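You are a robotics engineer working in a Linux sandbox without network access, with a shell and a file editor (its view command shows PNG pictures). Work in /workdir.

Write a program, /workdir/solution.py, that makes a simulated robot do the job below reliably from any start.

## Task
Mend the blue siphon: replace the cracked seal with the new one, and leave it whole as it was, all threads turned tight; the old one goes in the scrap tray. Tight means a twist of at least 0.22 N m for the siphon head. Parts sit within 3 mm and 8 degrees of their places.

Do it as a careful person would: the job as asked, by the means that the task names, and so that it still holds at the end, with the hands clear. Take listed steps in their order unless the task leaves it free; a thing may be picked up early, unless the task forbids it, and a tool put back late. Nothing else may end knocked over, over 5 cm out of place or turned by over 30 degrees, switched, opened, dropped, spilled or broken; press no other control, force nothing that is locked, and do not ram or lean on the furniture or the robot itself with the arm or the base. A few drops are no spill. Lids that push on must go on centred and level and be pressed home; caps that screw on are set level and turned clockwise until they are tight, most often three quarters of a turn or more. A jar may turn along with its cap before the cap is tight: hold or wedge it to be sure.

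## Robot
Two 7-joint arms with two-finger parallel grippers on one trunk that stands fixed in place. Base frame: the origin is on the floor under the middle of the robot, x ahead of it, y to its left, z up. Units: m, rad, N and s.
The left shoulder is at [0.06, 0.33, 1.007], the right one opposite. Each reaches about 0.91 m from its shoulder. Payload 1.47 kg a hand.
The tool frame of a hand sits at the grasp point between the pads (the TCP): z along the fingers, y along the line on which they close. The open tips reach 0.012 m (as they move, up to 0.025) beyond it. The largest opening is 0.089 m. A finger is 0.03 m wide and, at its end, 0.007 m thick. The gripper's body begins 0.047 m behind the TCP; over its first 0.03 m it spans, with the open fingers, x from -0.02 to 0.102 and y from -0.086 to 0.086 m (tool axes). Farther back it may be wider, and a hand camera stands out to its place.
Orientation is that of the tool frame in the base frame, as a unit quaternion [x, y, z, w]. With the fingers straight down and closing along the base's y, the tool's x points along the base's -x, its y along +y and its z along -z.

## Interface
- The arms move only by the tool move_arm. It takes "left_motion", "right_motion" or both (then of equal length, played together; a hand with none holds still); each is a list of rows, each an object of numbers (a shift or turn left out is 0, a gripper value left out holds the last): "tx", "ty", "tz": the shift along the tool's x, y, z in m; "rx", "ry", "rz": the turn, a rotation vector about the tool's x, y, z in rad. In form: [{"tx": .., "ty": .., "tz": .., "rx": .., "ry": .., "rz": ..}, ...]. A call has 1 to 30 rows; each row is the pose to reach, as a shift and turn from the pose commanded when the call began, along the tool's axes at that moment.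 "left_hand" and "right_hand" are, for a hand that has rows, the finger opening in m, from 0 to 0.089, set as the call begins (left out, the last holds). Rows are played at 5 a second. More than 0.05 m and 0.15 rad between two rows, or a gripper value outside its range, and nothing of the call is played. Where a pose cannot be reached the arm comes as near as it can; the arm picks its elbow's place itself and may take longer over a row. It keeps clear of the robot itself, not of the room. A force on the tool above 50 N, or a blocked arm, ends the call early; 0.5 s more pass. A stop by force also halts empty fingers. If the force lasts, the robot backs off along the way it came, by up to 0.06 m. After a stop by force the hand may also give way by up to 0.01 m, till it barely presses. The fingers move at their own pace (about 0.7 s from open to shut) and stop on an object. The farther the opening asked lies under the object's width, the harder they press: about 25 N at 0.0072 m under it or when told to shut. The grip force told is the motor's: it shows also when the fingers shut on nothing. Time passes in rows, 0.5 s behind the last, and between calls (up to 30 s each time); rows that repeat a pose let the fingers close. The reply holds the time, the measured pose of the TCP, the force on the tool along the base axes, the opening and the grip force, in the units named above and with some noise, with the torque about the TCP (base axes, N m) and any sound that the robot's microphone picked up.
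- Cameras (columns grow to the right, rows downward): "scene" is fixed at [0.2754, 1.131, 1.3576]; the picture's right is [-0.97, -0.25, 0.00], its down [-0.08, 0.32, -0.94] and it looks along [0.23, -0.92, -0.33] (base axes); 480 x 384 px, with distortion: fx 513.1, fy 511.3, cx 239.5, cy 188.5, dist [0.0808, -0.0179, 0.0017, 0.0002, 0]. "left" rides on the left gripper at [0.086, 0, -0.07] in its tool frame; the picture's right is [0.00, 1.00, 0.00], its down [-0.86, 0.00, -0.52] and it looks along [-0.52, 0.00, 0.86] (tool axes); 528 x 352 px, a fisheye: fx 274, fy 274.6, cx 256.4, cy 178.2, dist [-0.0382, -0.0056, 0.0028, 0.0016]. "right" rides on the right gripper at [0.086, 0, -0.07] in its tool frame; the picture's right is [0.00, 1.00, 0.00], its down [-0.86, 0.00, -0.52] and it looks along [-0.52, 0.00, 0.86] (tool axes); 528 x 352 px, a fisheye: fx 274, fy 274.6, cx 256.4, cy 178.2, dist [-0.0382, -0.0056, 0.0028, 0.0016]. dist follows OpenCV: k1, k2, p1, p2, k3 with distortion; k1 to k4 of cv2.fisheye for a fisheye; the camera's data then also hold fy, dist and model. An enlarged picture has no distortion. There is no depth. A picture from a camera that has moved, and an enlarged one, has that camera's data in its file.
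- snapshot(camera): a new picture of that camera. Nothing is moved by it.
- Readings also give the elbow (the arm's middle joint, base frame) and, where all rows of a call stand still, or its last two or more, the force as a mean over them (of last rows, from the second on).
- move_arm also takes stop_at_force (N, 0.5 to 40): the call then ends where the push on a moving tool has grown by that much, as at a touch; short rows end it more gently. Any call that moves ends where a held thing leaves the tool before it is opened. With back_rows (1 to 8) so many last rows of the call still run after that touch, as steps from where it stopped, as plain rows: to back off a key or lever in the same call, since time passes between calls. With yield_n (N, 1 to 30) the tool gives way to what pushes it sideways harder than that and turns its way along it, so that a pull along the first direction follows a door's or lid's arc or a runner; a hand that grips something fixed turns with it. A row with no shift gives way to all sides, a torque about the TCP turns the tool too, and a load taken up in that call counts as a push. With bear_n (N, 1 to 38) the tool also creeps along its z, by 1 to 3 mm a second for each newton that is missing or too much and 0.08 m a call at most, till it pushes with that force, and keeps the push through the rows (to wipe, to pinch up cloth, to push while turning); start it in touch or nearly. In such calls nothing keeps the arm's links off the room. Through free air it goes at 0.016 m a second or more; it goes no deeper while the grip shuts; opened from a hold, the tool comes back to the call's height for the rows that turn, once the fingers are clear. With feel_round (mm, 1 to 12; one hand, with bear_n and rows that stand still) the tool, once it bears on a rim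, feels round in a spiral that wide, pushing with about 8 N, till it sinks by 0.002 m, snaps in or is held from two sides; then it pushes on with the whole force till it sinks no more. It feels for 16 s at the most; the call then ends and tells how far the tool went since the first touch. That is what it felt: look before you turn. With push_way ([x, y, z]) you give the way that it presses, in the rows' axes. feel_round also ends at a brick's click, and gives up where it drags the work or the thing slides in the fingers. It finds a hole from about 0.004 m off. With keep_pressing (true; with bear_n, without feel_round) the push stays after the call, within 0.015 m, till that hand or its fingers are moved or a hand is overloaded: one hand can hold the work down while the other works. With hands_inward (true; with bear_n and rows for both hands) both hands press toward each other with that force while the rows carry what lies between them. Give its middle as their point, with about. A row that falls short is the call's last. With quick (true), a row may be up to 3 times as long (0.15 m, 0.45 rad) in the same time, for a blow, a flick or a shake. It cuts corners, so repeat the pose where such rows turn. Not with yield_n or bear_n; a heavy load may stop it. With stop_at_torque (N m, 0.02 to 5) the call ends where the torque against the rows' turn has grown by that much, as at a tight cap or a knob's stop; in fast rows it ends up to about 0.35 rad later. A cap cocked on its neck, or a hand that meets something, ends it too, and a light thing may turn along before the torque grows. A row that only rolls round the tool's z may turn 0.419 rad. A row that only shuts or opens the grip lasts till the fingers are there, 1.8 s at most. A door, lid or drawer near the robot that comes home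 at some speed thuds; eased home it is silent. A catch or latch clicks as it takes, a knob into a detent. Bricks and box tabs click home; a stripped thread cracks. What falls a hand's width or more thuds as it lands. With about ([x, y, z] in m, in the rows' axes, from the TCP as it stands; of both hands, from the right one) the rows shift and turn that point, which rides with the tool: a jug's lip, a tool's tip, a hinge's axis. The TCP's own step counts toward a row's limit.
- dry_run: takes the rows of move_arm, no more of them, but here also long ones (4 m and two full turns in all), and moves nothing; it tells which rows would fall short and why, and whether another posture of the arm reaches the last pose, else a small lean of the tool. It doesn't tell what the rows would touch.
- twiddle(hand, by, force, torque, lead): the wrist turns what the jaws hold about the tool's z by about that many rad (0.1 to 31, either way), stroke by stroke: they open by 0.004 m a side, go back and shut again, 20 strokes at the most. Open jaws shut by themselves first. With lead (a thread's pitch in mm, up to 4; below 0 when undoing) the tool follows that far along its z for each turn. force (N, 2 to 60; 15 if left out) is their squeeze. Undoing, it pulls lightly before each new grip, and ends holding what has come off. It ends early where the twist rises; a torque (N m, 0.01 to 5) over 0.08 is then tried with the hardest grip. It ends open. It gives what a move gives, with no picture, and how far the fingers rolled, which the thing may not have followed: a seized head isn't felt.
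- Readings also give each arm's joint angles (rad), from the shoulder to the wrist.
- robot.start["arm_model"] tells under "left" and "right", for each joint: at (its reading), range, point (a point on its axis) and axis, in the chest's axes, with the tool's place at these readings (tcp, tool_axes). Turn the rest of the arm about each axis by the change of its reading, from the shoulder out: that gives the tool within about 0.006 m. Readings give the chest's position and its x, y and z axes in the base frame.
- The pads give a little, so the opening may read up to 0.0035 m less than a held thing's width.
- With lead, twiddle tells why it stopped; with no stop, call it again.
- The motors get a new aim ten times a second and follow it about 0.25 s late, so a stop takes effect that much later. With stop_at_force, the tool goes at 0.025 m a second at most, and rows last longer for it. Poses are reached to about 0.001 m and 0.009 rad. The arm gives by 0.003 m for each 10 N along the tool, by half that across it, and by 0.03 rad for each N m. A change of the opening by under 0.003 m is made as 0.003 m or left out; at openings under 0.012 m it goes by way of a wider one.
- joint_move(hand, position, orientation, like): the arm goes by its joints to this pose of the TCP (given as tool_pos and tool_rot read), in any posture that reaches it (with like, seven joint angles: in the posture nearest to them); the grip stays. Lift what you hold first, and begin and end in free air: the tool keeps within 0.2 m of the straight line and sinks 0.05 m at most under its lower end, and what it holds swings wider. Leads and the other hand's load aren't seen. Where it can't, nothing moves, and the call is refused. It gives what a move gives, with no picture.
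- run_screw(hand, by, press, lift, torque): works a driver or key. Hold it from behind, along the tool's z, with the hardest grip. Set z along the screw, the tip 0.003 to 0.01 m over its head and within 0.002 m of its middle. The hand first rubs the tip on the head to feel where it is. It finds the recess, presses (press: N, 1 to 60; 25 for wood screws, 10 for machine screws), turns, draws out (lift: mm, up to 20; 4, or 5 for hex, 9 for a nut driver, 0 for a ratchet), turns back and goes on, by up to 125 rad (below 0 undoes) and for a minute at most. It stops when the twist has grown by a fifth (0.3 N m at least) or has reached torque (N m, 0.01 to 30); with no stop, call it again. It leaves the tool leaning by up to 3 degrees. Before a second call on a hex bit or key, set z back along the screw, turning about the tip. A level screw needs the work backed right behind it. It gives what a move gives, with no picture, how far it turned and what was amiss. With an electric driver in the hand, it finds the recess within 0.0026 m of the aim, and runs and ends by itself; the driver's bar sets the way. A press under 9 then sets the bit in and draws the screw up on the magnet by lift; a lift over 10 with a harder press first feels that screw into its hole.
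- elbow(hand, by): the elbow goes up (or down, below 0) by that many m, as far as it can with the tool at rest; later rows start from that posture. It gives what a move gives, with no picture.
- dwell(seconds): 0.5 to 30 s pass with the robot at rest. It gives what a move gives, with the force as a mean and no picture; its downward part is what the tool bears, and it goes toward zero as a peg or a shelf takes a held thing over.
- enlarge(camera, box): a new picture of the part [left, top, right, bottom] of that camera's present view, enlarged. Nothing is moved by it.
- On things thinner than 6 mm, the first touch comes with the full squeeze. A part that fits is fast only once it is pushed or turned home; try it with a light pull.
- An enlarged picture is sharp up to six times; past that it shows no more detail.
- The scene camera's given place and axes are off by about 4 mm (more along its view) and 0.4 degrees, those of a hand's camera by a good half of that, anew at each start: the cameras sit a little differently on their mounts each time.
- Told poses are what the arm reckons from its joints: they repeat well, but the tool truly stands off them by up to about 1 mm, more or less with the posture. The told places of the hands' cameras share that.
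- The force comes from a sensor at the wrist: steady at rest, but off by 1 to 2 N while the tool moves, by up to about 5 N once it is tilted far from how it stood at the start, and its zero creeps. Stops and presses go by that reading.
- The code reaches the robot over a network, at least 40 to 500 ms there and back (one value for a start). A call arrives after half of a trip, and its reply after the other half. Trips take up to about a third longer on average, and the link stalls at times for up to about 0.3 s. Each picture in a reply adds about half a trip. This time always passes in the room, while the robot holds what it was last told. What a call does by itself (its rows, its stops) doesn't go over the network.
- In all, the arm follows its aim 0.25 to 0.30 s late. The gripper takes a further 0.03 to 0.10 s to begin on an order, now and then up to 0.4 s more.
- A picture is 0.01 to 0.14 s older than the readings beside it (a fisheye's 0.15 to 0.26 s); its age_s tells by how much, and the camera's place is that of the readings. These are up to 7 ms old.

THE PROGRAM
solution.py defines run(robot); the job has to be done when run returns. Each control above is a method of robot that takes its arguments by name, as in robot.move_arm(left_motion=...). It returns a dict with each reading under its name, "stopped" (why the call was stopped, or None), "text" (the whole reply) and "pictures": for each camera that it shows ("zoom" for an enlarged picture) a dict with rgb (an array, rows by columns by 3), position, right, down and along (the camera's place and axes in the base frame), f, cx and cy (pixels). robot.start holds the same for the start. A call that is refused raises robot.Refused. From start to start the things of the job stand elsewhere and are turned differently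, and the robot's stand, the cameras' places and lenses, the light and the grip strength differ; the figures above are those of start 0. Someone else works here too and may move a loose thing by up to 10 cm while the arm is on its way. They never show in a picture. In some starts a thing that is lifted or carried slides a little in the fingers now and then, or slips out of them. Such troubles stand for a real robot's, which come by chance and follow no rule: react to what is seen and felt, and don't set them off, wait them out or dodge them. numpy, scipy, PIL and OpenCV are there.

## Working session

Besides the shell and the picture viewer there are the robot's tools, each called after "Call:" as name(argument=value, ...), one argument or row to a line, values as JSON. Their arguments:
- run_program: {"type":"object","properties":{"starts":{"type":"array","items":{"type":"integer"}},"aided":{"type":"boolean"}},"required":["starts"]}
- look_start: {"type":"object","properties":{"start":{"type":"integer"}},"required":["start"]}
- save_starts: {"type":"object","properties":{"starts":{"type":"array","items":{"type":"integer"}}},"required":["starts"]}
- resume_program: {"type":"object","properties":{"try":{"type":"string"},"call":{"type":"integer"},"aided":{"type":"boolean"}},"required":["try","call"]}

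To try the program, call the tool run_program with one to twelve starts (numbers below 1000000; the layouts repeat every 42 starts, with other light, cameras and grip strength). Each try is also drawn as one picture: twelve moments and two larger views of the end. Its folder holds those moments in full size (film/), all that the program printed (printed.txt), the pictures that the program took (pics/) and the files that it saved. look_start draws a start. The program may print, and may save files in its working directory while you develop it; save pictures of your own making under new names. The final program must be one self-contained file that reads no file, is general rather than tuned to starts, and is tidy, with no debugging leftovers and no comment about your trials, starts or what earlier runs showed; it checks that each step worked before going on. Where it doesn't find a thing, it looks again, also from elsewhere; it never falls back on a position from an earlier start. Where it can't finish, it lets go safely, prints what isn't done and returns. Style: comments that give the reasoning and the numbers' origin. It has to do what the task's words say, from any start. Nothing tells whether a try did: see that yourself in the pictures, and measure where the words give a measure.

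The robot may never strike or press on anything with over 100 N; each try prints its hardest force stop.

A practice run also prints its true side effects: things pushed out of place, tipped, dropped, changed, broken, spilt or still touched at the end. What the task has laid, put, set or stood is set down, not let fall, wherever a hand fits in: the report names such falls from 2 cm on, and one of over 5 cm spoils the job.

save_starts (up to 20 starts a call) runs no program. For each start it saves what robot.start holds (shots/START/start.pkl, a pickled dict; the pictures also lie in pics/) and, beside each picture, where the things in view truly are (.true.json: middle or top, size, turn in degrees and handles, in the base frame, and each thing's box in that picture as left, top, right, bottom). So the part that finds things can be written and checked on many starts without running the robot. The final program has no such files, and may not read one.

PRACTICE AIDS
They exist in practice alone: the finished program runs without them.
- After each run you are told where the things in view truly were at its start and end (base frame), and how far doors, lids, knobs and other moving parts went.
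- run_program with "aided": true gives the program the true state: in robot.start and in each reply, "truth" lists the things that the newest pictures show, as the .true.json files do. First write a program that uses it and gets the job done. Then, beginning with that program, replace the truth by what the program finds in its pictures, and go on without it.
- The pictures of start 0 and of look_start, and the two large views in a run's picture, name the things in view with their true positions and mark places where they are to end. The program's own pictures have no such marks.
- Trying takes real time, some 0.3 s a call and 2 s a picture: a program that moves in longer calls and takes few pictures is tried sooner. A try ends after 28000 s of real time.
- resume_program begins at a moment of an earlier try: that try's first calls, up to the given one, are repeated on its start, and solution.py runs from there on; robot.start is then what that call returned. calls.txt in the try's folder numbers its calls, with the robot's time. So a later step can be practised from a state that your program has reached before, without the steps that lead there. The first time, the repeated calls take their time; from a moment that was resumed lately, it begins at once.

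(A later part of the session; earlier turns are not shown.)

Call:
run_program(
  starts=[1018,1028,1033,1025,1035,1036,1037,1038,1039,1040,1041,1042],
  aided=true,
)

```text
start 1018: the program ran to its end; ended at 648 s after 378 calls; force stops 0; side effects: none; picture: runs/074_start1018/film.png
truly, at the start (base frame, m): siphon flask middle [0.447, 0.154, 0.829], turned -60.0 degrees; new seal middle [0.533, -0.114, 0.753], turned -68.0 degrees; siphon head middle [0.447, 0.154, 0.938], turned -60.0 degrees; scrap top [0.59, 0.155, 0.744], turned -90.0 degrees
truly, at the end (base frame, m): siphon flask middle [0.448, 0.154, 0.829], turned -60.0 degrees; new seal middle [0.449, 0.153, 0.92], turned -77.0 degrees; brass valve middle [0.449, 0.153, 0.936], turned -153.0 degrees; siphon head middle [0.486, 0.028, 0.775], turned 155.0 degrees; cracked seal middle [0.594, 0.162, 0.753], turned -64.0 degrees; scrap top [0.594, 0.168, 0.744], turned -91.0 degrees; firebrick middle [0.378, -0.433, 0.751], turned 0.0 degrees; grate bar middle [0.384, -0.28, 0.757], turned 0.0 degrees; firebrick middle [0.378, -0.519, 0.751], turned 0.0 degrees; grate bar middle [0.42, -0.28, 0.757], turned 0.0 degrees; grate bar middle [0.456, -0.28, 0.757], turned 0.0 degrees; grate bar middle [0.492, -0.28, 0.757], turned 0.0 degrees
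drop valve 149 [0.529, 0.186, 0.75] 91 | seen [532. 185. 752.] 113
drop valve 292 [0.586, 0.092, 0.752] 180 | seen [587.  92. 753.] 180
drop valve 323 [0.635, 0.07, 0.75] 91 | seen [637.  70. 750.] 91
VALVE HOME 376
The siphon is mended.
rel 13.0 378

start 1028: the program ran to its end; ended at 610 s after 366 calls; force stops 0; side effects: none; picture: runs/074_start1028/film.png
truly, at the start (base frame, m): siphon flask middle [0.452, -0.028, 0.829], turned -121.0 degrees; new seal middle [0.485, -0.167, 0.753], turned -88.0 degrees; siphon head middle [0.452, -0.029, 0.938], turned -121.0 degrees; scrap top [0.64, 0.055, 0.744], turned -90.0 degrees
truly, at the end (base frame, m): siphon flask middle [0.452, -0.028, 0.829], turned -120.0 degrees; new seal middle [0.453, -0.028, 0.92], turned -78.0 degrees; brass valve middle [0.453, -0.028, 0.936], turned -44.0 degrees; siphon head middle [0.612, -0.101, 0.775], turned -83.0 degrees; cracked seal middle [0.641, 0.055, 0.753], turned -124.0 degrees; scrap top [0.64, 0.055, 0.744], turned -90.0 degrees; grate bar middle [0.434, -0.38, 0.757], turned 0.0 degrees; grate bar middle [0.47, -0.38, 0.757], turned 0.0 degrees; firebrick middle [0.428, -0.533, 0.751], turned 0.0 degrees; grate bar middle [0.506, -0.38, 0.757], turned 0.0 degrees
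drop valve 137 [0.503, -0.099, 0.752] 0 | seen [ 504. -100.  752.] 0
drop valve 287 [0.374, -0.084, 0.75] 91 | seen [373. -84. 751.] 94
VALVE HOME 364
The siphon is mended.
rel 12.0 366

start 1033: the program ran to its end; ended at 1174 s after 700 calls; force stops 0; side effects: none; picture: runs/074_start1033/film.png
truly, at the start (base frame, m): siphon flask middle [0.597, 0.013, 0.829], turned -92.0 degrees; new seal middle [0.572, -0.101, 0.753], turned -98.0 degrees; siphon head middle [0.597, 0.013, 0.938], turned -92.0 degrees; scrap top [0.74, 0.155, 0.744], turned -90.0 degrees
truly, at the end (base frame, m): siphon flask middle [0.598, 0.013, 0.829], turned -91.0 degrees; new seal middle [0.599, 0.013, 0.92], turned -108.0 degrees; brass valve middle [0.901, -0.221, 0.751], turned 107.0 degrees; siphon head middle [0.573, 0.143, 0.775], turned -50.0 degrees; cracked seal middle [0.741, 0.155, 0.753], turned -96.0 degrees; scrap top [0.74, 0.155, 0.744], turned -90.0 degrees; grate bar middle [0.557, -0.265, 0.757], turned -10.0 degrees; grate bar middle [0.521, -0.278, 0.757], turned -10.0 degrees; grate bar middle [0.623, -0.26, 0.761], turned -6.0 degrees; spares dish middle [0.573, -0.101, 0.746], turned -98.0 degrees; grate bar middle [0.645, -0.28, 0.757], turned -2.0 degrees; bar rest middle [0.66, -0.28, 0.746], turned -90.0 degrees; grate bar middle [0.678, -0.284, 0.757], turned 0.0 degrees; grate bar middle [0.714, -0.285, 0.757], turned 0.0 degrees; firebrick middle [0.528, -0.433, 0.751], turned 0.0 degrees; grate bar middle [0.75, -0.28, 0.757], turned 0.0 degrees
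drop valve 221 [0.879, -0.056, 0.75] 91 | seen [879. -57. 750.] 91
drop valve 310 [0.875, -0.059, 0.75] 91 | seen [878. -59. 750.] 89
drop valve 696 [0.901, -0.221, 0.751] 131 | seen [ 696. -130.  752.] 0
Stopped: the left arm was stopped on its way: the arm fell short.
Not done: the valve into the new seal; the head back on, tight.
rel 13.0 700

start 1025: the program ran to its end; ended at 539 s after 326 calls; force stops 0; side effects: none; picture: runs/074_start1025/film.png
truly, at the start (base frame, m): siphon flask middle [0.614, 0.008, 0.829], turned -68.0 degrees; new seal middle [0.735, -0.049, 0.753], turned -90.0 degrees; siphon head middle [0.614, 0.007, 0.938], turned -68.0 degrees; scrap top [0.74, 0.105, 0.744], turned -90.0 degrees; grate bar middle [0.534, -0.33, 0.757], turned 0.0 degrees
truly, at the end (base frame, m): siphon flask middle [0.615, 0.007, 0.829], turned -68.0 degrees; new seal middle [0.615, 0.007, 0.92], turned -84.0 degrees; brass valve middle [0.615, 0.007, 0.936], turned -13.0 degrees; siphon head middle [0.556, 0.119, 0.775], turned -43.0 degrees; cracked seal middle [0.74, 0.105, 0.753], turned -64.0 degrees; scrap top [0.741, 0.105, 0.744], turned -90.0 degrees
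drop valve 148 [0.621, -0.117, 0.75] 91 | seen [ 621. -117.  750.] 92
drop valve 277 [0.746, -0.203, 0.75] 91 | seen [ 746. -203.  751.] 82
VALVE HOME 324
The siphon is mended.
rel 14.0 326

start 1035: the program ran to its end; ended at 733 s after 344 calls; force stops 0; side effects: none; picture: runs/074_start1035/film.png
truly, at the start (base frame, m): siphon flask middle [0.607, -0.134, 0.829], turned -82.0 degrees; new seal middle [0.451, -0.266, 0.753], turned -105.0 degrees; siphon head middle [0.607, -0.134, 0.938], turned -82.0 degrees; scrap top [0.451, -0.103, 0.744], turned 93.0 degrees; scrap tray middle [0.451, -0.103, 0.754], turned 93.0 degrees
truly, at the end (base frame, m): siphon flask middle [0.607, -0.134, 0.829], turned -82.0 degrees; new seal middle [0.451, -0.266, 0.753], turned -105.0 degrees; brass valve middle [0.765, -0.415, 0.75], turned 105.0 degrees; siphon head middle [0.605, -0.271, 0.775], turned -35.0 degrees; cracked seal middle [0.607, -0.133, 0.92], turned -82.0 degrees; scrap top [0.451, -0.103, 0.744], turned 93.0 degrees; grate bar middle [0.434, -0.43, 0.757], turned 0.0 degrees; grate bar middle [0.47, -0.43, 0.757], turned 0.0 degrees; grate bar middle [0.506, -0.43, 0.757], turned 0.0 degrees
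drop valve 341 [0.765, -0.415, 0.75] 91 | seen [ 658. -199.  752.] 0
Stopped: the valve is nowhere to be seen.
Not done: the cracked seal into the scrap tray; the new seal into the flask; the valve into the new seal; the head back on, tight.
rel 7.0 344

start 1036: the program ran to its end; ended at 946 s after 442 calls; force stops 0; side effects: none; picture: runs/074_start1036/film.png
truly, at the start (base frame, m): siphon flask middle [0.576, 0.06, 0.829], turned -121.0 degrees; new seal middle [0.541, -0.117, 0.753], turned -123.0 degrees; siphon head middle [0.576, 0.06, 0.938], turned -121.0 degrees; scrap top [0.74, 0.055, 0.744], turned -90.0 degrees; spares dish middle [0.541, -0.117, 0.746], turned -123.0 degrees
truly, at the end (base frame, m): siphon flask middle [0.578, 0.059, 0.829], turned -122.0 degrees; new seal middle [0.541, -0.117, 0.753], turned -123.0 degrees; brass valve middle [0.639, -0.073, 0.751], turned -54.0 degrees; siphon head middle [0.647, -0.036, 0.775], turned 94.0 degrees; cracked seal middle [0.578, 0.059, 0.92], turned -120.0 degrees; scrap top [0.74, 0.055, 0.744], turned -90.0 degrees
drop valve 439 [0.639, -0.073, 0.751] 131 | seen [492. -12. 752.] 0
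Stopped: the valve is nowhere to be seen.
Not done: the cracked seal into the scrap tray; the new seal into the flask; the valve into the new seal; the head back on, tight.
rel 29.0 442

start 1037: the program ran to its end; ended at 1139 s after 678 calls; force stops 0; side effects: tg bar1 tipped; tg bar2 tipped; ss valve on the floor; tg bar1 was pushed out of place; tg bar2 was pushed out of place; picture: runs/074_start1037/film.png
truly, at the start (base frame, m): siphon flask middle [0.608, 0.083, 0.829], turned -112.0 degrees; new seal middle [0.672, -0.034, 0.753], turned -88.0 degrees; siphon head middle [0.608, 0.082, 0.938], turned -112.0 degrees; scrap top [0.74, 0.105, 0.744], turned -90.0 degrees
truly, at the end (base frame, m): siphon flask middle [0.606, 0.084, 0.829], turned -113.0 degrees; new seal middle [0.605, 0.083, 0.92], turned -96.0 degrees; siphon head middle [0.525, -0.028, 0.775], turned -77.0 degrees; cracked seal middle [0.74, 0.105, 0.753], turned -127.0 degrees; scrap top [0.74, 0.105, 0.744], turned -90.0 degrees; grate bar middle [0.5, -0.357, 0.758], turned -92.0 degrees
drop valve 152 [0.463, 0.089, 0.75] 91 | seen [460.  87. 751.] 95
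drop valve 675 [0.444, 0.553, 0.01] 91 | seen [658.  88. 752.] 0
Stopped: the valve is nowhere to be seen.
Not done: the valve into the new seal; the head back on, tight.
rel 17.0 678

start 1038: the program ran to its end; ended at 1023 s after 541 calls; force stops 0; side effects: tg bar1 was pushed out of place; picture: runs/074_start1038/film.png
truly, at the start (base frame, m): siphon flask middle [0.515, -0.014, 0.829], turned -120.0 degrees; new seal middle [0.668, -0.062, 0.753], turned -78.0 degrees; siphon head middle [0.515, -0.015, 0.938], turned -120.0 degrees; scrap top [0.69, 0.105, 0.744], turned -90.0 degrees; grate bar middle [0.484, -0.33, 0.757], turned 0.0 degrees; grate bar middle [0.52, -0.33, 0.757], turned 0.0 degrees
truly, at the end (base frame, m): siphon flask middle [0.514, -0.015, 0.829], turned -119.0 degrees; new seal middle [0.515, -0.014, 0.92], turned -75.0 degrees; siphon head middle [0.56, -0.164, 0.775], turned -113.0 degrees; cracked seal middle [0.689, 0.105, 0.753], turned -122.0 degrees; scrap top [0.69, 0.105, 0.744], turned -90.0 degrees; firebrick middle [0.478, -0.483, 0.751], turned 0.0 degrees
drop valve 153 [0.51, -0.094, 0.75] 91 | seen [509. -95. 750.] 90
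drop valve 537 [0.222, 0.021, 0.056] 91 | seen [515. -77. 752.] 0
Stopped: the valve is nowhere to be seen.
Not done: the valve into the new seal; the head back on, tight.
rel 14.0 541

start 1039: the program ran to its end; ended at 515 s after 258 calls; force stops 0; side effects: none; picture: runs/074_start1039/film.png
truly, at the start (base frame, m): siphon flask middle [0.547, 0.075, 0.829], turned -55.0 degrees; new seal middle [0.597, -0.15, 0.753], turned -85.0 degrees; siphon head middle [0.547, 0.075, 0.938], turned -55.0 degrees; scrap top [0.74, 0.105, 0.744], turned -90.0 degrees; grate bar middle [0.534, -0.33, 0.757], turned 0.0 degrees; spares dish middle [0.597, -0.15, 0.746], turned -85.0 degrees
truly, at the end (base frame, m): siphon flask middle [0.545, 0.076, 0.829], turned -55.0 degrees; new seal middle [0.545, 0.075, 0.92], turned -100.0 degrees; brass valve middle [0.512, -0.068, 0.75], turned -103.0 degrees; siphon head middle [0.645, -0.016, 0.775], turned 10.0 degrees; cracked seal middle [0.739, 0.105, 0.753], turned -44.0 degrees; scrap top [0.74, 0.105, 0.744], turned -90.0 degrees
drop valve 162 [0.506, 0.035, 0.751] 131 | seen [506.  35. 752.] 131
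Stopped: the left arm was stopped on its way: the arm fell short.
Not done: the valve into the new seal; the head back on, tight.
rel 15.0 258

start 1040: the program ran to its end; ended at 1127 s after 629 calls; force stops 0; side effects: ss valve on the floor; picture: runs/074_start1040/film.png
truly, at the start (base frame, m): siphon flask middle [0.48, -0.009, 0.829], turned -83.0 degrees; new seal middle [0.645, -0.03, 0.753], turned -110.0 degrees; siphon head middle [0.48, -0.01, 0.938], turned -83.0 degrees; scrap top [0.64, 0.105, 0.744], turned -90.0 degrees; grate bar middle [0.434, -0.33, 0.757], turned 0.0 degrees
truly, at the end (base frame, m): siphon flask middle [0.48, -0.009, 0.829], turned -83.0 degrees; new seal middle [0.48, -0.01, 0.92], turned -127.0 degrees; siphon head middle [0.54, -0.134, 0.775], turned -17.0 degrees; cracked seal middle [0.639, 0.104, 0.753], turned -85.0 degrees; scrap top [0.64, 0.105, 0.744], turned -90.0 degrees; grate bar middle [0.434, -0.33, 0.757], turned 0.0 degrees; firebrick middle [0.428, -0.483, 0.751], turned 0.0 degrees; grate bar middle [0.47, -0.33, 0.757], turned 0.0 degrees; grate bar middle [0.506, -0.33, 0.757], turned 0.0 degrees; firebrick middle [0.428, -0.569, 0.751], turned 0.0 degrees
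drop valve 148 [0.512, -0.071, 0.75] 91 | seen [511. -72. 751.] 81
drop valve 255 [0.449, 0.166, 0.75] 91 | seen [449. 165. 750.] 89
drop valve 623 [0.083, 1.883, 0.01] 91 | seen [460. -38. 752.] 0
Stopped: the valve is nowhere to be seen.
Not done: the valve into the new seal; the head back on, tight.
rel 16.0 626

start 1041: the program ran to its end; ended at 767 s after 459 calls; force stops 0; side effects: ss valve on the floor; picture: runs/074_start1041/film.png
truly, at the start (base frame, m): siphon flask middle [0.5, -0.03, 0.829], turned -119.0 degrees; new seal middle [0.543, -0.209, 0.753], turned -63.0 degrees; siphon head middle [0.5, -0.031, 0.938], turned -119.0 degrees; scrap top [0.671, -0.05, 0.744], turned 178.0 degrees; spares dish middle [0.543, -0.209, 0.746], turned -63.0 degrees; grate bar middle [0.484, -0.38, 0.757], turned 0.0 degrees
truly, at the end (base frame, m): siphon flask middle [0.501, -0.03, 0.829], turned -119.0 degrees; new seal middle [0.543, -0.209, 0.753], turned -63.0 degrees; siphon head middle [0.685, -0.208, 0.775], turned -79.0 degrees; cracked seal middle [0.501, -0.03, 0.92], turned -119.0 degrees; scrap top [0.671, -0.05, 0.744], turned 178.0 degrees; grate bar middle [0.484, -0.38, 0.757], turned 0.0 degrees; grate bar middle [0.52, -0.38, 0.757], turned 0.0 degrees
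drop valve 454 [0.57, 0.258, 0.012] 51 | seen [472.  80. 752.] 0
Stopped: the valve is nowhere to be seen.
Not done: the cracked seal into the scrap tray; the new seal into the flask; the valve into the new seal; the head back on, tight.
rel 26.0 459

start 1042: the program ran to its end; ended at 720 s after 430 calls; force stops 0; side effects: none; picture: runs/074_start1042/film.png
truly, at the start (base frame, m): siphon flask middle [0.484, -0.082, 0.829], turned -94.0 degrees; new seal middle [0.575, -0.206, 0.753], turned -98.0 degrees; siphon head middle [0.484, -0.083, 0.938], turned -94.0 degrees; scrap top [0.641, 0.004, 0.744], turned 42.0 degrees
truly, at the end (base frame, m): siphon flask middle [0.486, -0.082, 0.829], turned -94.0 degrees; new seal middle [0.486, -0.082, 0.92], turned -110.0 degrees; brass valve middle [0.487, -0.082, 0.936], turned -160.0 degrees; siphon head middle [0.497, 0.047, 0.775], turned -58.0 degrees; cracked seal middle [0.642, 0.005, 0.753], turned -129.0 degrees; scrap top [0.641, 0.004, 0.744], turned 42.0 degrees; grate bar middle [0.484, -0.38, 0.757], turned 0.0 degrees; grate bar middle [0.52, -0.38, 0.757], turned 0.0 degrees
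drop valve 149 [0.595, -0.117, 0.75] 91 | seen [ 596. -116.  750.] 92
drop valve 227 [0.595, -0.111, 0.75] 91 | seen [ 596. -109.  751.] 95
drop valve 323 [0.869, -0.223, 0.751] 131 | seen [ 869. -223.  752.] 129
VALVE HOME 428
The siphon is mended.
rel 14.0 430
```

```bash
cd /workdir; for s in 1037 1038 1033 1039; do echo == $s; grep -n -E "  !|untwist|=== drop" runs/074_start$s/log.txt | cut -c1-200 | head -24; done
```

```text
== 1037
18:128 === drop valve [499.2 133.1 836.5]
48:235 untwist left [ 2.5  0.1 -2.2  1.6  0.1  1.6 -1.2] -> [ 0.4 -0.  -0.1  1.6  0.   1.6 -1.2] [ 0.1 -0.5  0.3]
55:252 === drop valve [591.  108.1 993.9]
56:253   ! left  [('heard', 'thud, thud, thud, thud')]
== 1038
18:129 === drop valve [ 576.3  -84.6 1000.5]
19:130   ! right  [('heard', 'thud')]
65:290 === drop valve [ 570.2 -124.8  993.6]
66:291   ! right  [('heard', 'thud, thud')]
67:292   ! right  [('heard', 'thud, thud')]
91:379 untwist right [-2.2 -0.8  2.2  0.7  0.6  1.9 -0.8] -> [ 0.6  0.6  0.   0.7 -0.   1.8 -0.5] [ 0.4 -0.2 -0.3]
124:510 untwist left [-2.7 -0.9  1.8  0.6  1.   2.   2. ] -> [ 0.1  0.6 -0.   0.7  0.   1.8  2.3] [ 0.8  0.2 -0.3]
== 1033
18:131 === drop valve [ 589.5   19.3 1000.8]
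19:132   ! left  [('heard', 'thud')]
67:296   ! right stopped in row 4 (right hand): the held thing left the tool; the commanded pose is now the measured one []
68:297   ! right stopped in row 4 (right hand): the held thing left the tool; the commanded pose is now the measured one []
69:298   ! right stopped in row 4 (right hand): the held thing left the tool; the commanded pose is now the measured one []
70:299   ! right stopped in row 6 (right hand): the held thing left the tool; the commanded pose is now the measured one []
103:416 === drop valve [ 696.  -129.   949.4]
104:417   ! right  [('heard', 'thud')]
171:691   ! left stopped in row 2 (left hand): the held thing left the tool; the commanded pose is now the measured one []
172:694 untwist left [ 0.7  0.7  0.4  0.7 -0.2  1.9  0.5] -> [ 0.8  0.6  0.   0.7 -0.   1.8  0.4] [-0.5 -0.7 -0.4]
264:699   ! left stopped in row 3 (left hand): the held thing left the tool; the commanded pose is now the measured one []
== 1039
19:142 === drop valve [ 518.8  -13.3 1000.9]
20:143   ! left  [('heard', 'thud')]
49:245   ! left  [('left hand out of reach, approached as far as the arm can', 'row 1 (row 1: joint 4 at its end (1 is at the shoulder); short by 0.016 m and 0.087 rad)')]
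50:246   ! left  [('left hand out of reach, approached as far as the arm can', 'row 1 (row 1: joint 4 at its end (1 is at the shoulder); short by 0.024 m and 0.035 rad)')]
51:247   ! left  [('left hand out of reach, approached as far as the arm can', 'row 1 (row 1: joint 4 at its end (1 is at the shoulder); short by 0.019 m and 0.035 rad)')]
52:249   ! left  [('left hand out of reach, approached as far as the arm can', 'row 1 (row 1: joint 4 at its end (1 is at the shoulder); short by 0.027 m and 0.105 rad)')]
53:250   ! left  [('left hand out of reach, approached as far as the arm can', 'row 1 (row 1: joint 4 at its end (1 is at the shoulder); short by 0.03 m and 0.122 rad)')]
90:253   ! left  [('left hand out of reach, approached as far as the arm can', 'row 1 (row 1: joint 4 at its end (1 is at the shoulder); short by 0.024 m and 0.105 rad)')]
91:254   ! left  [('left hand out of reach, approached as far as the arm can', 'row 2 (row 2: joint 4 at its end (1 is at the shoulder); short by 0.037 m and 0.07 rad)')]
92:256 untwist left [ 0.7  0.9 -0.3  0.1  0.3  2.1  0.5] -> [ 0.7  0.6 -0.   0.7  0.   1.8  0.5] [-0.7  0.1 -0.7]
```

```bash
cd /workdir; awk '$1>=232' runs/074_start1039/moves.txt | cut -c1-260; sed -n '/^21[0-9] /,$p' runs/074_start1039/log.txt | cut -c1-200 | head -30
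```

```text
232 t465.3 l n5 [0.5003, 0.0206, 0.7716] yaw 72.6 tilt -12.1 F[-0.1, -0.2, -0.1] T[0.04, -0.01, -0.01] w0.0437 0.0 q[1.047, 0.592, -0.407, 1.883, 0.037, 0.785, -1.208] el[0.18, 0.1639, 1.223]  []
233 t467.6 l n4 [0.5004, 0.0207, 0.772] yaw 72.6 tilt -12.1 F[0.2, -0.2, -0.1] T[0.04, 0.03, 0.0] w0.0216 18.8 q[1.045, 0.59, -0.407, 1.883, 0.037, 0.785, -1.206] el[0.18, 0.1652, 1.224]  []
234 t469.5 l n5 [0.5, 0.0204, 0.7843] yaw 72.6 tilt -11.7 F[0.0, -0.3, -0.5] T[0.05, -0.01, -0.01] w0.0216 18.3 q[1.04, 0.567, -0.405, 1.873, 0.037, 0.822, -1.215] el[0.178, 0.17, 1.228]  []
235 t471.1 l n4 [0.5005, 0.0211, 0.8178] yaw 72.6 tilt -11.7 F[0.1, -0.3, -0.5] T[0.05, 0.01, -0.01] w0.0216 19.1 q[1.045, 0.503, -0.414, 1.861, 0.009, 0.895, -1.21] el[0.17, 0.1819, 1.241]  []
236 t473.0 l n3 [0.5006, 0.0205, 0.8875] yaw 72.6 tilt -12.0 F[0.5, -0.3, -0.6] T[0.05, 0.07, 0.0] w0.0216 18.8 q[1.058, 0.393, -0.424, 1.801, -0.044, 1.054, -1.194] el[0.1561, 0.2041, 1.259]  []
237 t476.5 l n13 [0.5229, -0.0606, 0.8869] yaw 169.0 tilt -25.3 F[-0.6, -0.3, -0.8] T[0.05, -0.06, -0.04] w0.0216 18.6 q[0.766, 1.079, -0.438, 0.641, 0.525, 1.89, 0.332] el[0.2781, 0.1509, 1.1029]  []
238 t478.2 l n4 [0.5277, -0.0637, 0.808] yaw 168.7 tilt -24.8 F[-0.7, -0.6, -0.2] T[0.08, -0.1, -0.05] w0.0216 18.1 q[0.798, 1.126, -0.422, 0.787, 0.524, 1.702, 0.283] el[0.2749, 0.141, 1.0901]  []
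239 t479.9 l n4 [0.5271, -0.0637, 0.7934] yaw 168.9 tilt -24.8 F[-0.7, -0.3, -0.5] T[0.05, -0.08, -0.03] w0.0216 18.7 q[0.827, 1.152, -0.49, 0.803, 0.583, 1.688, 0.258] el[0.272, 0.1361, 1.084]  []
240 t481.8 l n5 [0.5269, -0.0639, 0.7786] yaw 168.9 tilt -25.1 F[-0.8, -0.6, -0.5] T[0.08, -0.1, -0.05] w0.0216 18.6 q[0.822, 1.185, -0.483, 0.78, 0.581, 1.679, 0.265] el[0.275, 0.1351, 1.074]  []
241 t485.4 l n23 [0.5273, -0.0638, 0.7694] yaw 168.8 tilt -25.2 F[-0.6, -0.4, 0.7] T[0.05, -0.14, -0.05] w0.0216 18.4 q[0.819, 1.196, -0.476, 0.787, 0.585, 1.662, 0.258] el[0.276, 0.1348, 1.071] stopped in row 14 (left hand): the force on the tool changed by a
242 t487.4 l n4 [0.5273, -0.0638, 0.7694] yaw 168.8 tilt -25.2 F[-0.9, -0.4, 0.0] T[0.06, -0.12, -0.04] w0.0357 0.1 q[0.819, 1.196, -0.476, 0.787, 0.585, 1.662, 0.258] el[0.276, 0.1348, 1.071]  []
243 t489.6 l n4 [0.5425, -0.065, 0.806] yaw 169.4 tilt -24.8 F[-1.2, -0.5, -0.1] T[0.06, -0.15, -0.05] w0.0357 0.0 q[0.632, 1.374, -0.164, 0.29, 0.335, 1.88, 0.419] el[0.305, 0.1612, 1.0132]  []
244 t490.8 l n1 [0.5363, -0.0615, 0.8057] yaw 168.8 tilt -25.2 F[-0.9, -0.5, -0.1] T[0.06, -0.12, -0.05] w0.0357 0.0 q[0.618, 1.461, -0.164, 0.127, 0.344, 1.957, 0.436] el[0.3069, 0.1649, 0.9879]  []
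245 t491.9 l n4 [0.5316, -0.0604, 0.8061] yaw 168.8 tilt -23.6 F[-1.0, -0.3, -0.5] T[0.06, -0.11, -0.04] w0.0357 0.0 q[0.606, 1.557, -0.164, -0.056, 0.346, 2.014, 0.466] el[0.306, 0.17, 0.9589]  [('left hand out of reach, approached as far as the arm can', 'ro
246 t493.0 l n9 [0.5319, -0.0608, 0.8177] yaw 168.9 tilt -23.2 F[-1.0, -0.5, 0.1] T[0.06, -0.14, -0.05] w0.0357 0.2 q[0.606, 1.538, -0.162, -0.056, 0.344, 2.025, 0.469] el[0.307, 0.169, 0.965]  [('left hand out of reach, approached as far as the arm can', 'row
247 t494.0 l n8 [0.5335, -0.0615, 0.8375] yaw 168.9 tilt -21.9 F[-0.8, -0.3, -0.1] T[0.04, -0.11, -0.03] w0.0357 0.1 q[0.607, 1.51, -0.168, -0.065, 0.339, 2.044, 0.478] el[0.3079, 0.168, 0.9731]  [('left hand out of reach, approached as far as the arm can', 'r
248 t495.9 l n1 [0.5335, -0.0621, 0.8675] yaw 168.9 tilt -21.9 F[-0.9, -0.5, -0.1] T[0.08, -0.12, -0.05] w0.0357 0.0 q[0.614, 1.426, -0.164, 0.002, 0.335, 2.059, 0.475] el[0.308, 0.1652, 0.9981]  []
249 t497.9 l n18 [0.532, -0.0583, 0.8701] yaw 169.9 tilt -21.9 F[-0.9, -0.6, -0.1] T[0.08, -0.11, -0.05] w0.0357 0.0 q[0.604, 1.449, -0.161, -0.049, 0.34, 2.084, 0.497] el[0.309, 0.1681, 0.9912]  [('left hand out of reach, approached as far as the arm can', 'r
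250 t499.1 l n3 [0.532, -0.0583, 0.87] yaw 169.9 tilt -21.9 F[-0.9, -0.7, -0.2] T[0.1, -0.11, -0.06] w0.0357 0.0 q[0.604, 1.45, -0.161, -0.049, 0.34, 2.084, 0.497] el[0.309, 0.1681, 0.9912]  [('left hand out of reach, approached as far as the arm can', 'row 1 
251 t501.2 l n4 [0.5315, -0.0592, 0.8703] yaw 169.8 tilt -21.9 F[-0.7, -0.4, -0.2] T[0.07, -0.09, -0.04] w0.0757 0.0 q[0.606, 1.449, -0.159, -0.049, 0.34, 2.084, 0.499] el[0.309, 0.1681, 0.9912]  []
252 t502.4 l n1 [0.5315, -0.0589, 0.9008] yaw 169.9 tilt -21.5 F[-0.9, -0.4, -0.1] T[0.05, -0.11, -0.03] w0.0757 0.2 q[0.611, 1.365, -0.159, 0.021, 0.337, 2.094, 0.496] el[0.3081, 0.1661, 1.0159]  []
253 t503.5 l n18 [0.5301, -0.0532, 0.9043] yaw 171.4 tilt -21.6 F[-0.7, -0.5, -0.2] T[0.08, -0.09, -0.04] w0.0757 0.0 q[0.595, 1.396, -0.152, -0.051, 0.344, 2.129, 0.527] el[0.311, 0.1697, 1.007]  [('left hand out of reach, approached as far as the arm can', '
254 t504.9 l n6 [0.5305, -0.0541, 0.9427] yaw 171.7 tilt -18.0 F[-0.5, -0.2, -0.1] T[0.04, -0.05, -0.02] w0.0757 0.1 q[0.602, 1.337, -0.222, -0.066, 0.386, 2.149, 0.541] el[0.3111, 0.171, 1.0249]  [('left hand out of reach, approached as far as the arm can', '
255 t506.9 l n5 [0.5242, -0.0511, 1.1298] yaw 169.9 tilt -0.2 F[-0.8, -0.4, 0.8] T[0.06, -0.1, -0.01] w0.0757 0.1 q[0.698, 0.934, -0.297, 0.119, 0.279, 2.096, 0.485] el[0.273, 0.1711, 1.1411]  []
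257 t513.1 l n17 [0.3103, 0.4003, 1.1478] yaw -55.1 tilt -0.4 F[-0.5, -0.4, 0.3] T[0.06, -0.07, -0.01] w0.0757 0.0 q[0.14, -0.712, -0.237, 2.1, -0.148, 1.737, 2.114] el[-0.0889, 0.363, 1.2621]  []
258 t514.8 r n4 [0.3097, -0.3996, 1.15] yaw 54.8 tilt 0.1 F[0.2, 0.5, 0.5] T[-0.07, 0.02, 0.0] w0.0752 0.0 q[-0.469, -0.688, 0.112, 2.098, 0.072, 1.728, 1.813] el[-0.0669, -0.2591, 1.266]  []
210 look l flask yaw 124 [543.5  76.9 829. ] y -0.0 lean 0 q [1.0] dguess [0.1 0.1 0. ] err [-1.5  0.9  0. ] -55.00 0
210 seating_yaw left  -> 124
215 lower left  -> -0.10
215   tap -0.10
220 look l new seal yaw 124 [543.9  76.5 919.9] y -9.7 lean 0 q [0.9] dguess [ 0.1 -0.  -0.1] err [-1.1  1.5 -0.1] -100.00 0
220 move new seal flask -> None
220 choose_hand valve table -> ('left', 73, -12)
225 look l valve yaw 153 [505.1  35.6 751.3] y 92.5 lean 130 q [0.51] dguess [-0.6  0.2 -0.1] err [-0.9  0.6  0.3] 149.00 131
235 take left valve  -> True
241 lower left  -> 1.20
245   ! left  [('left hand out of reach, approached as far as the arm can', 'row 1 (row 1: joint 4 at its end (1 is at the shoulder); short by 0.016 m and 0.087 rad)')]
246   ! left  [('left hand out of reach, approached as far as the arm can', 'row 1 (row 1: joint 4 at its end (1 is at the shoulder); short by 0.024 m and 0.035 rad)')]
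247   ! left  [('left hand out of reach, approached as far as the arm can', 'row 1 (row 1: joint 4 at its end (1 is at the shoulder); short by 0.019 m and 0.035 rad)')]
249   ! left  [('left hand out of reach, approached as far as the arm can', 'row 1 (row 1: joint 4 at its end (1 is at the shoulder); short by 0.027 m and 0.105 rad)')]
250   ! left  [('left hand out of reach, approached as far as the arm can', 'row 1 (row 1: joint 4 at its end (1 is at the shoulder); short by 0.03 m and 0.122 rad)')]
250 Traceback (most recent call last):
  File "solution.py", line 1877, in mend
    try: _mend(self)
         ~~~~~^^^^^^
  File "solution.py", line 1734, in mend
    self.step()
    ~~~~~~~~~^^
  File "solution.py", line 1855, in step
    dump(self); return _step(self)
                       ~~~~~^^^^^^
  File "solution.py", line 1725, in step
    self.move(VALVE, "flask")
    ~~~~~~~~~^^^^^^^^^^^^^^^^
  File "solution.py", line 1831, in g
    res = f(self, *a, **k)
```

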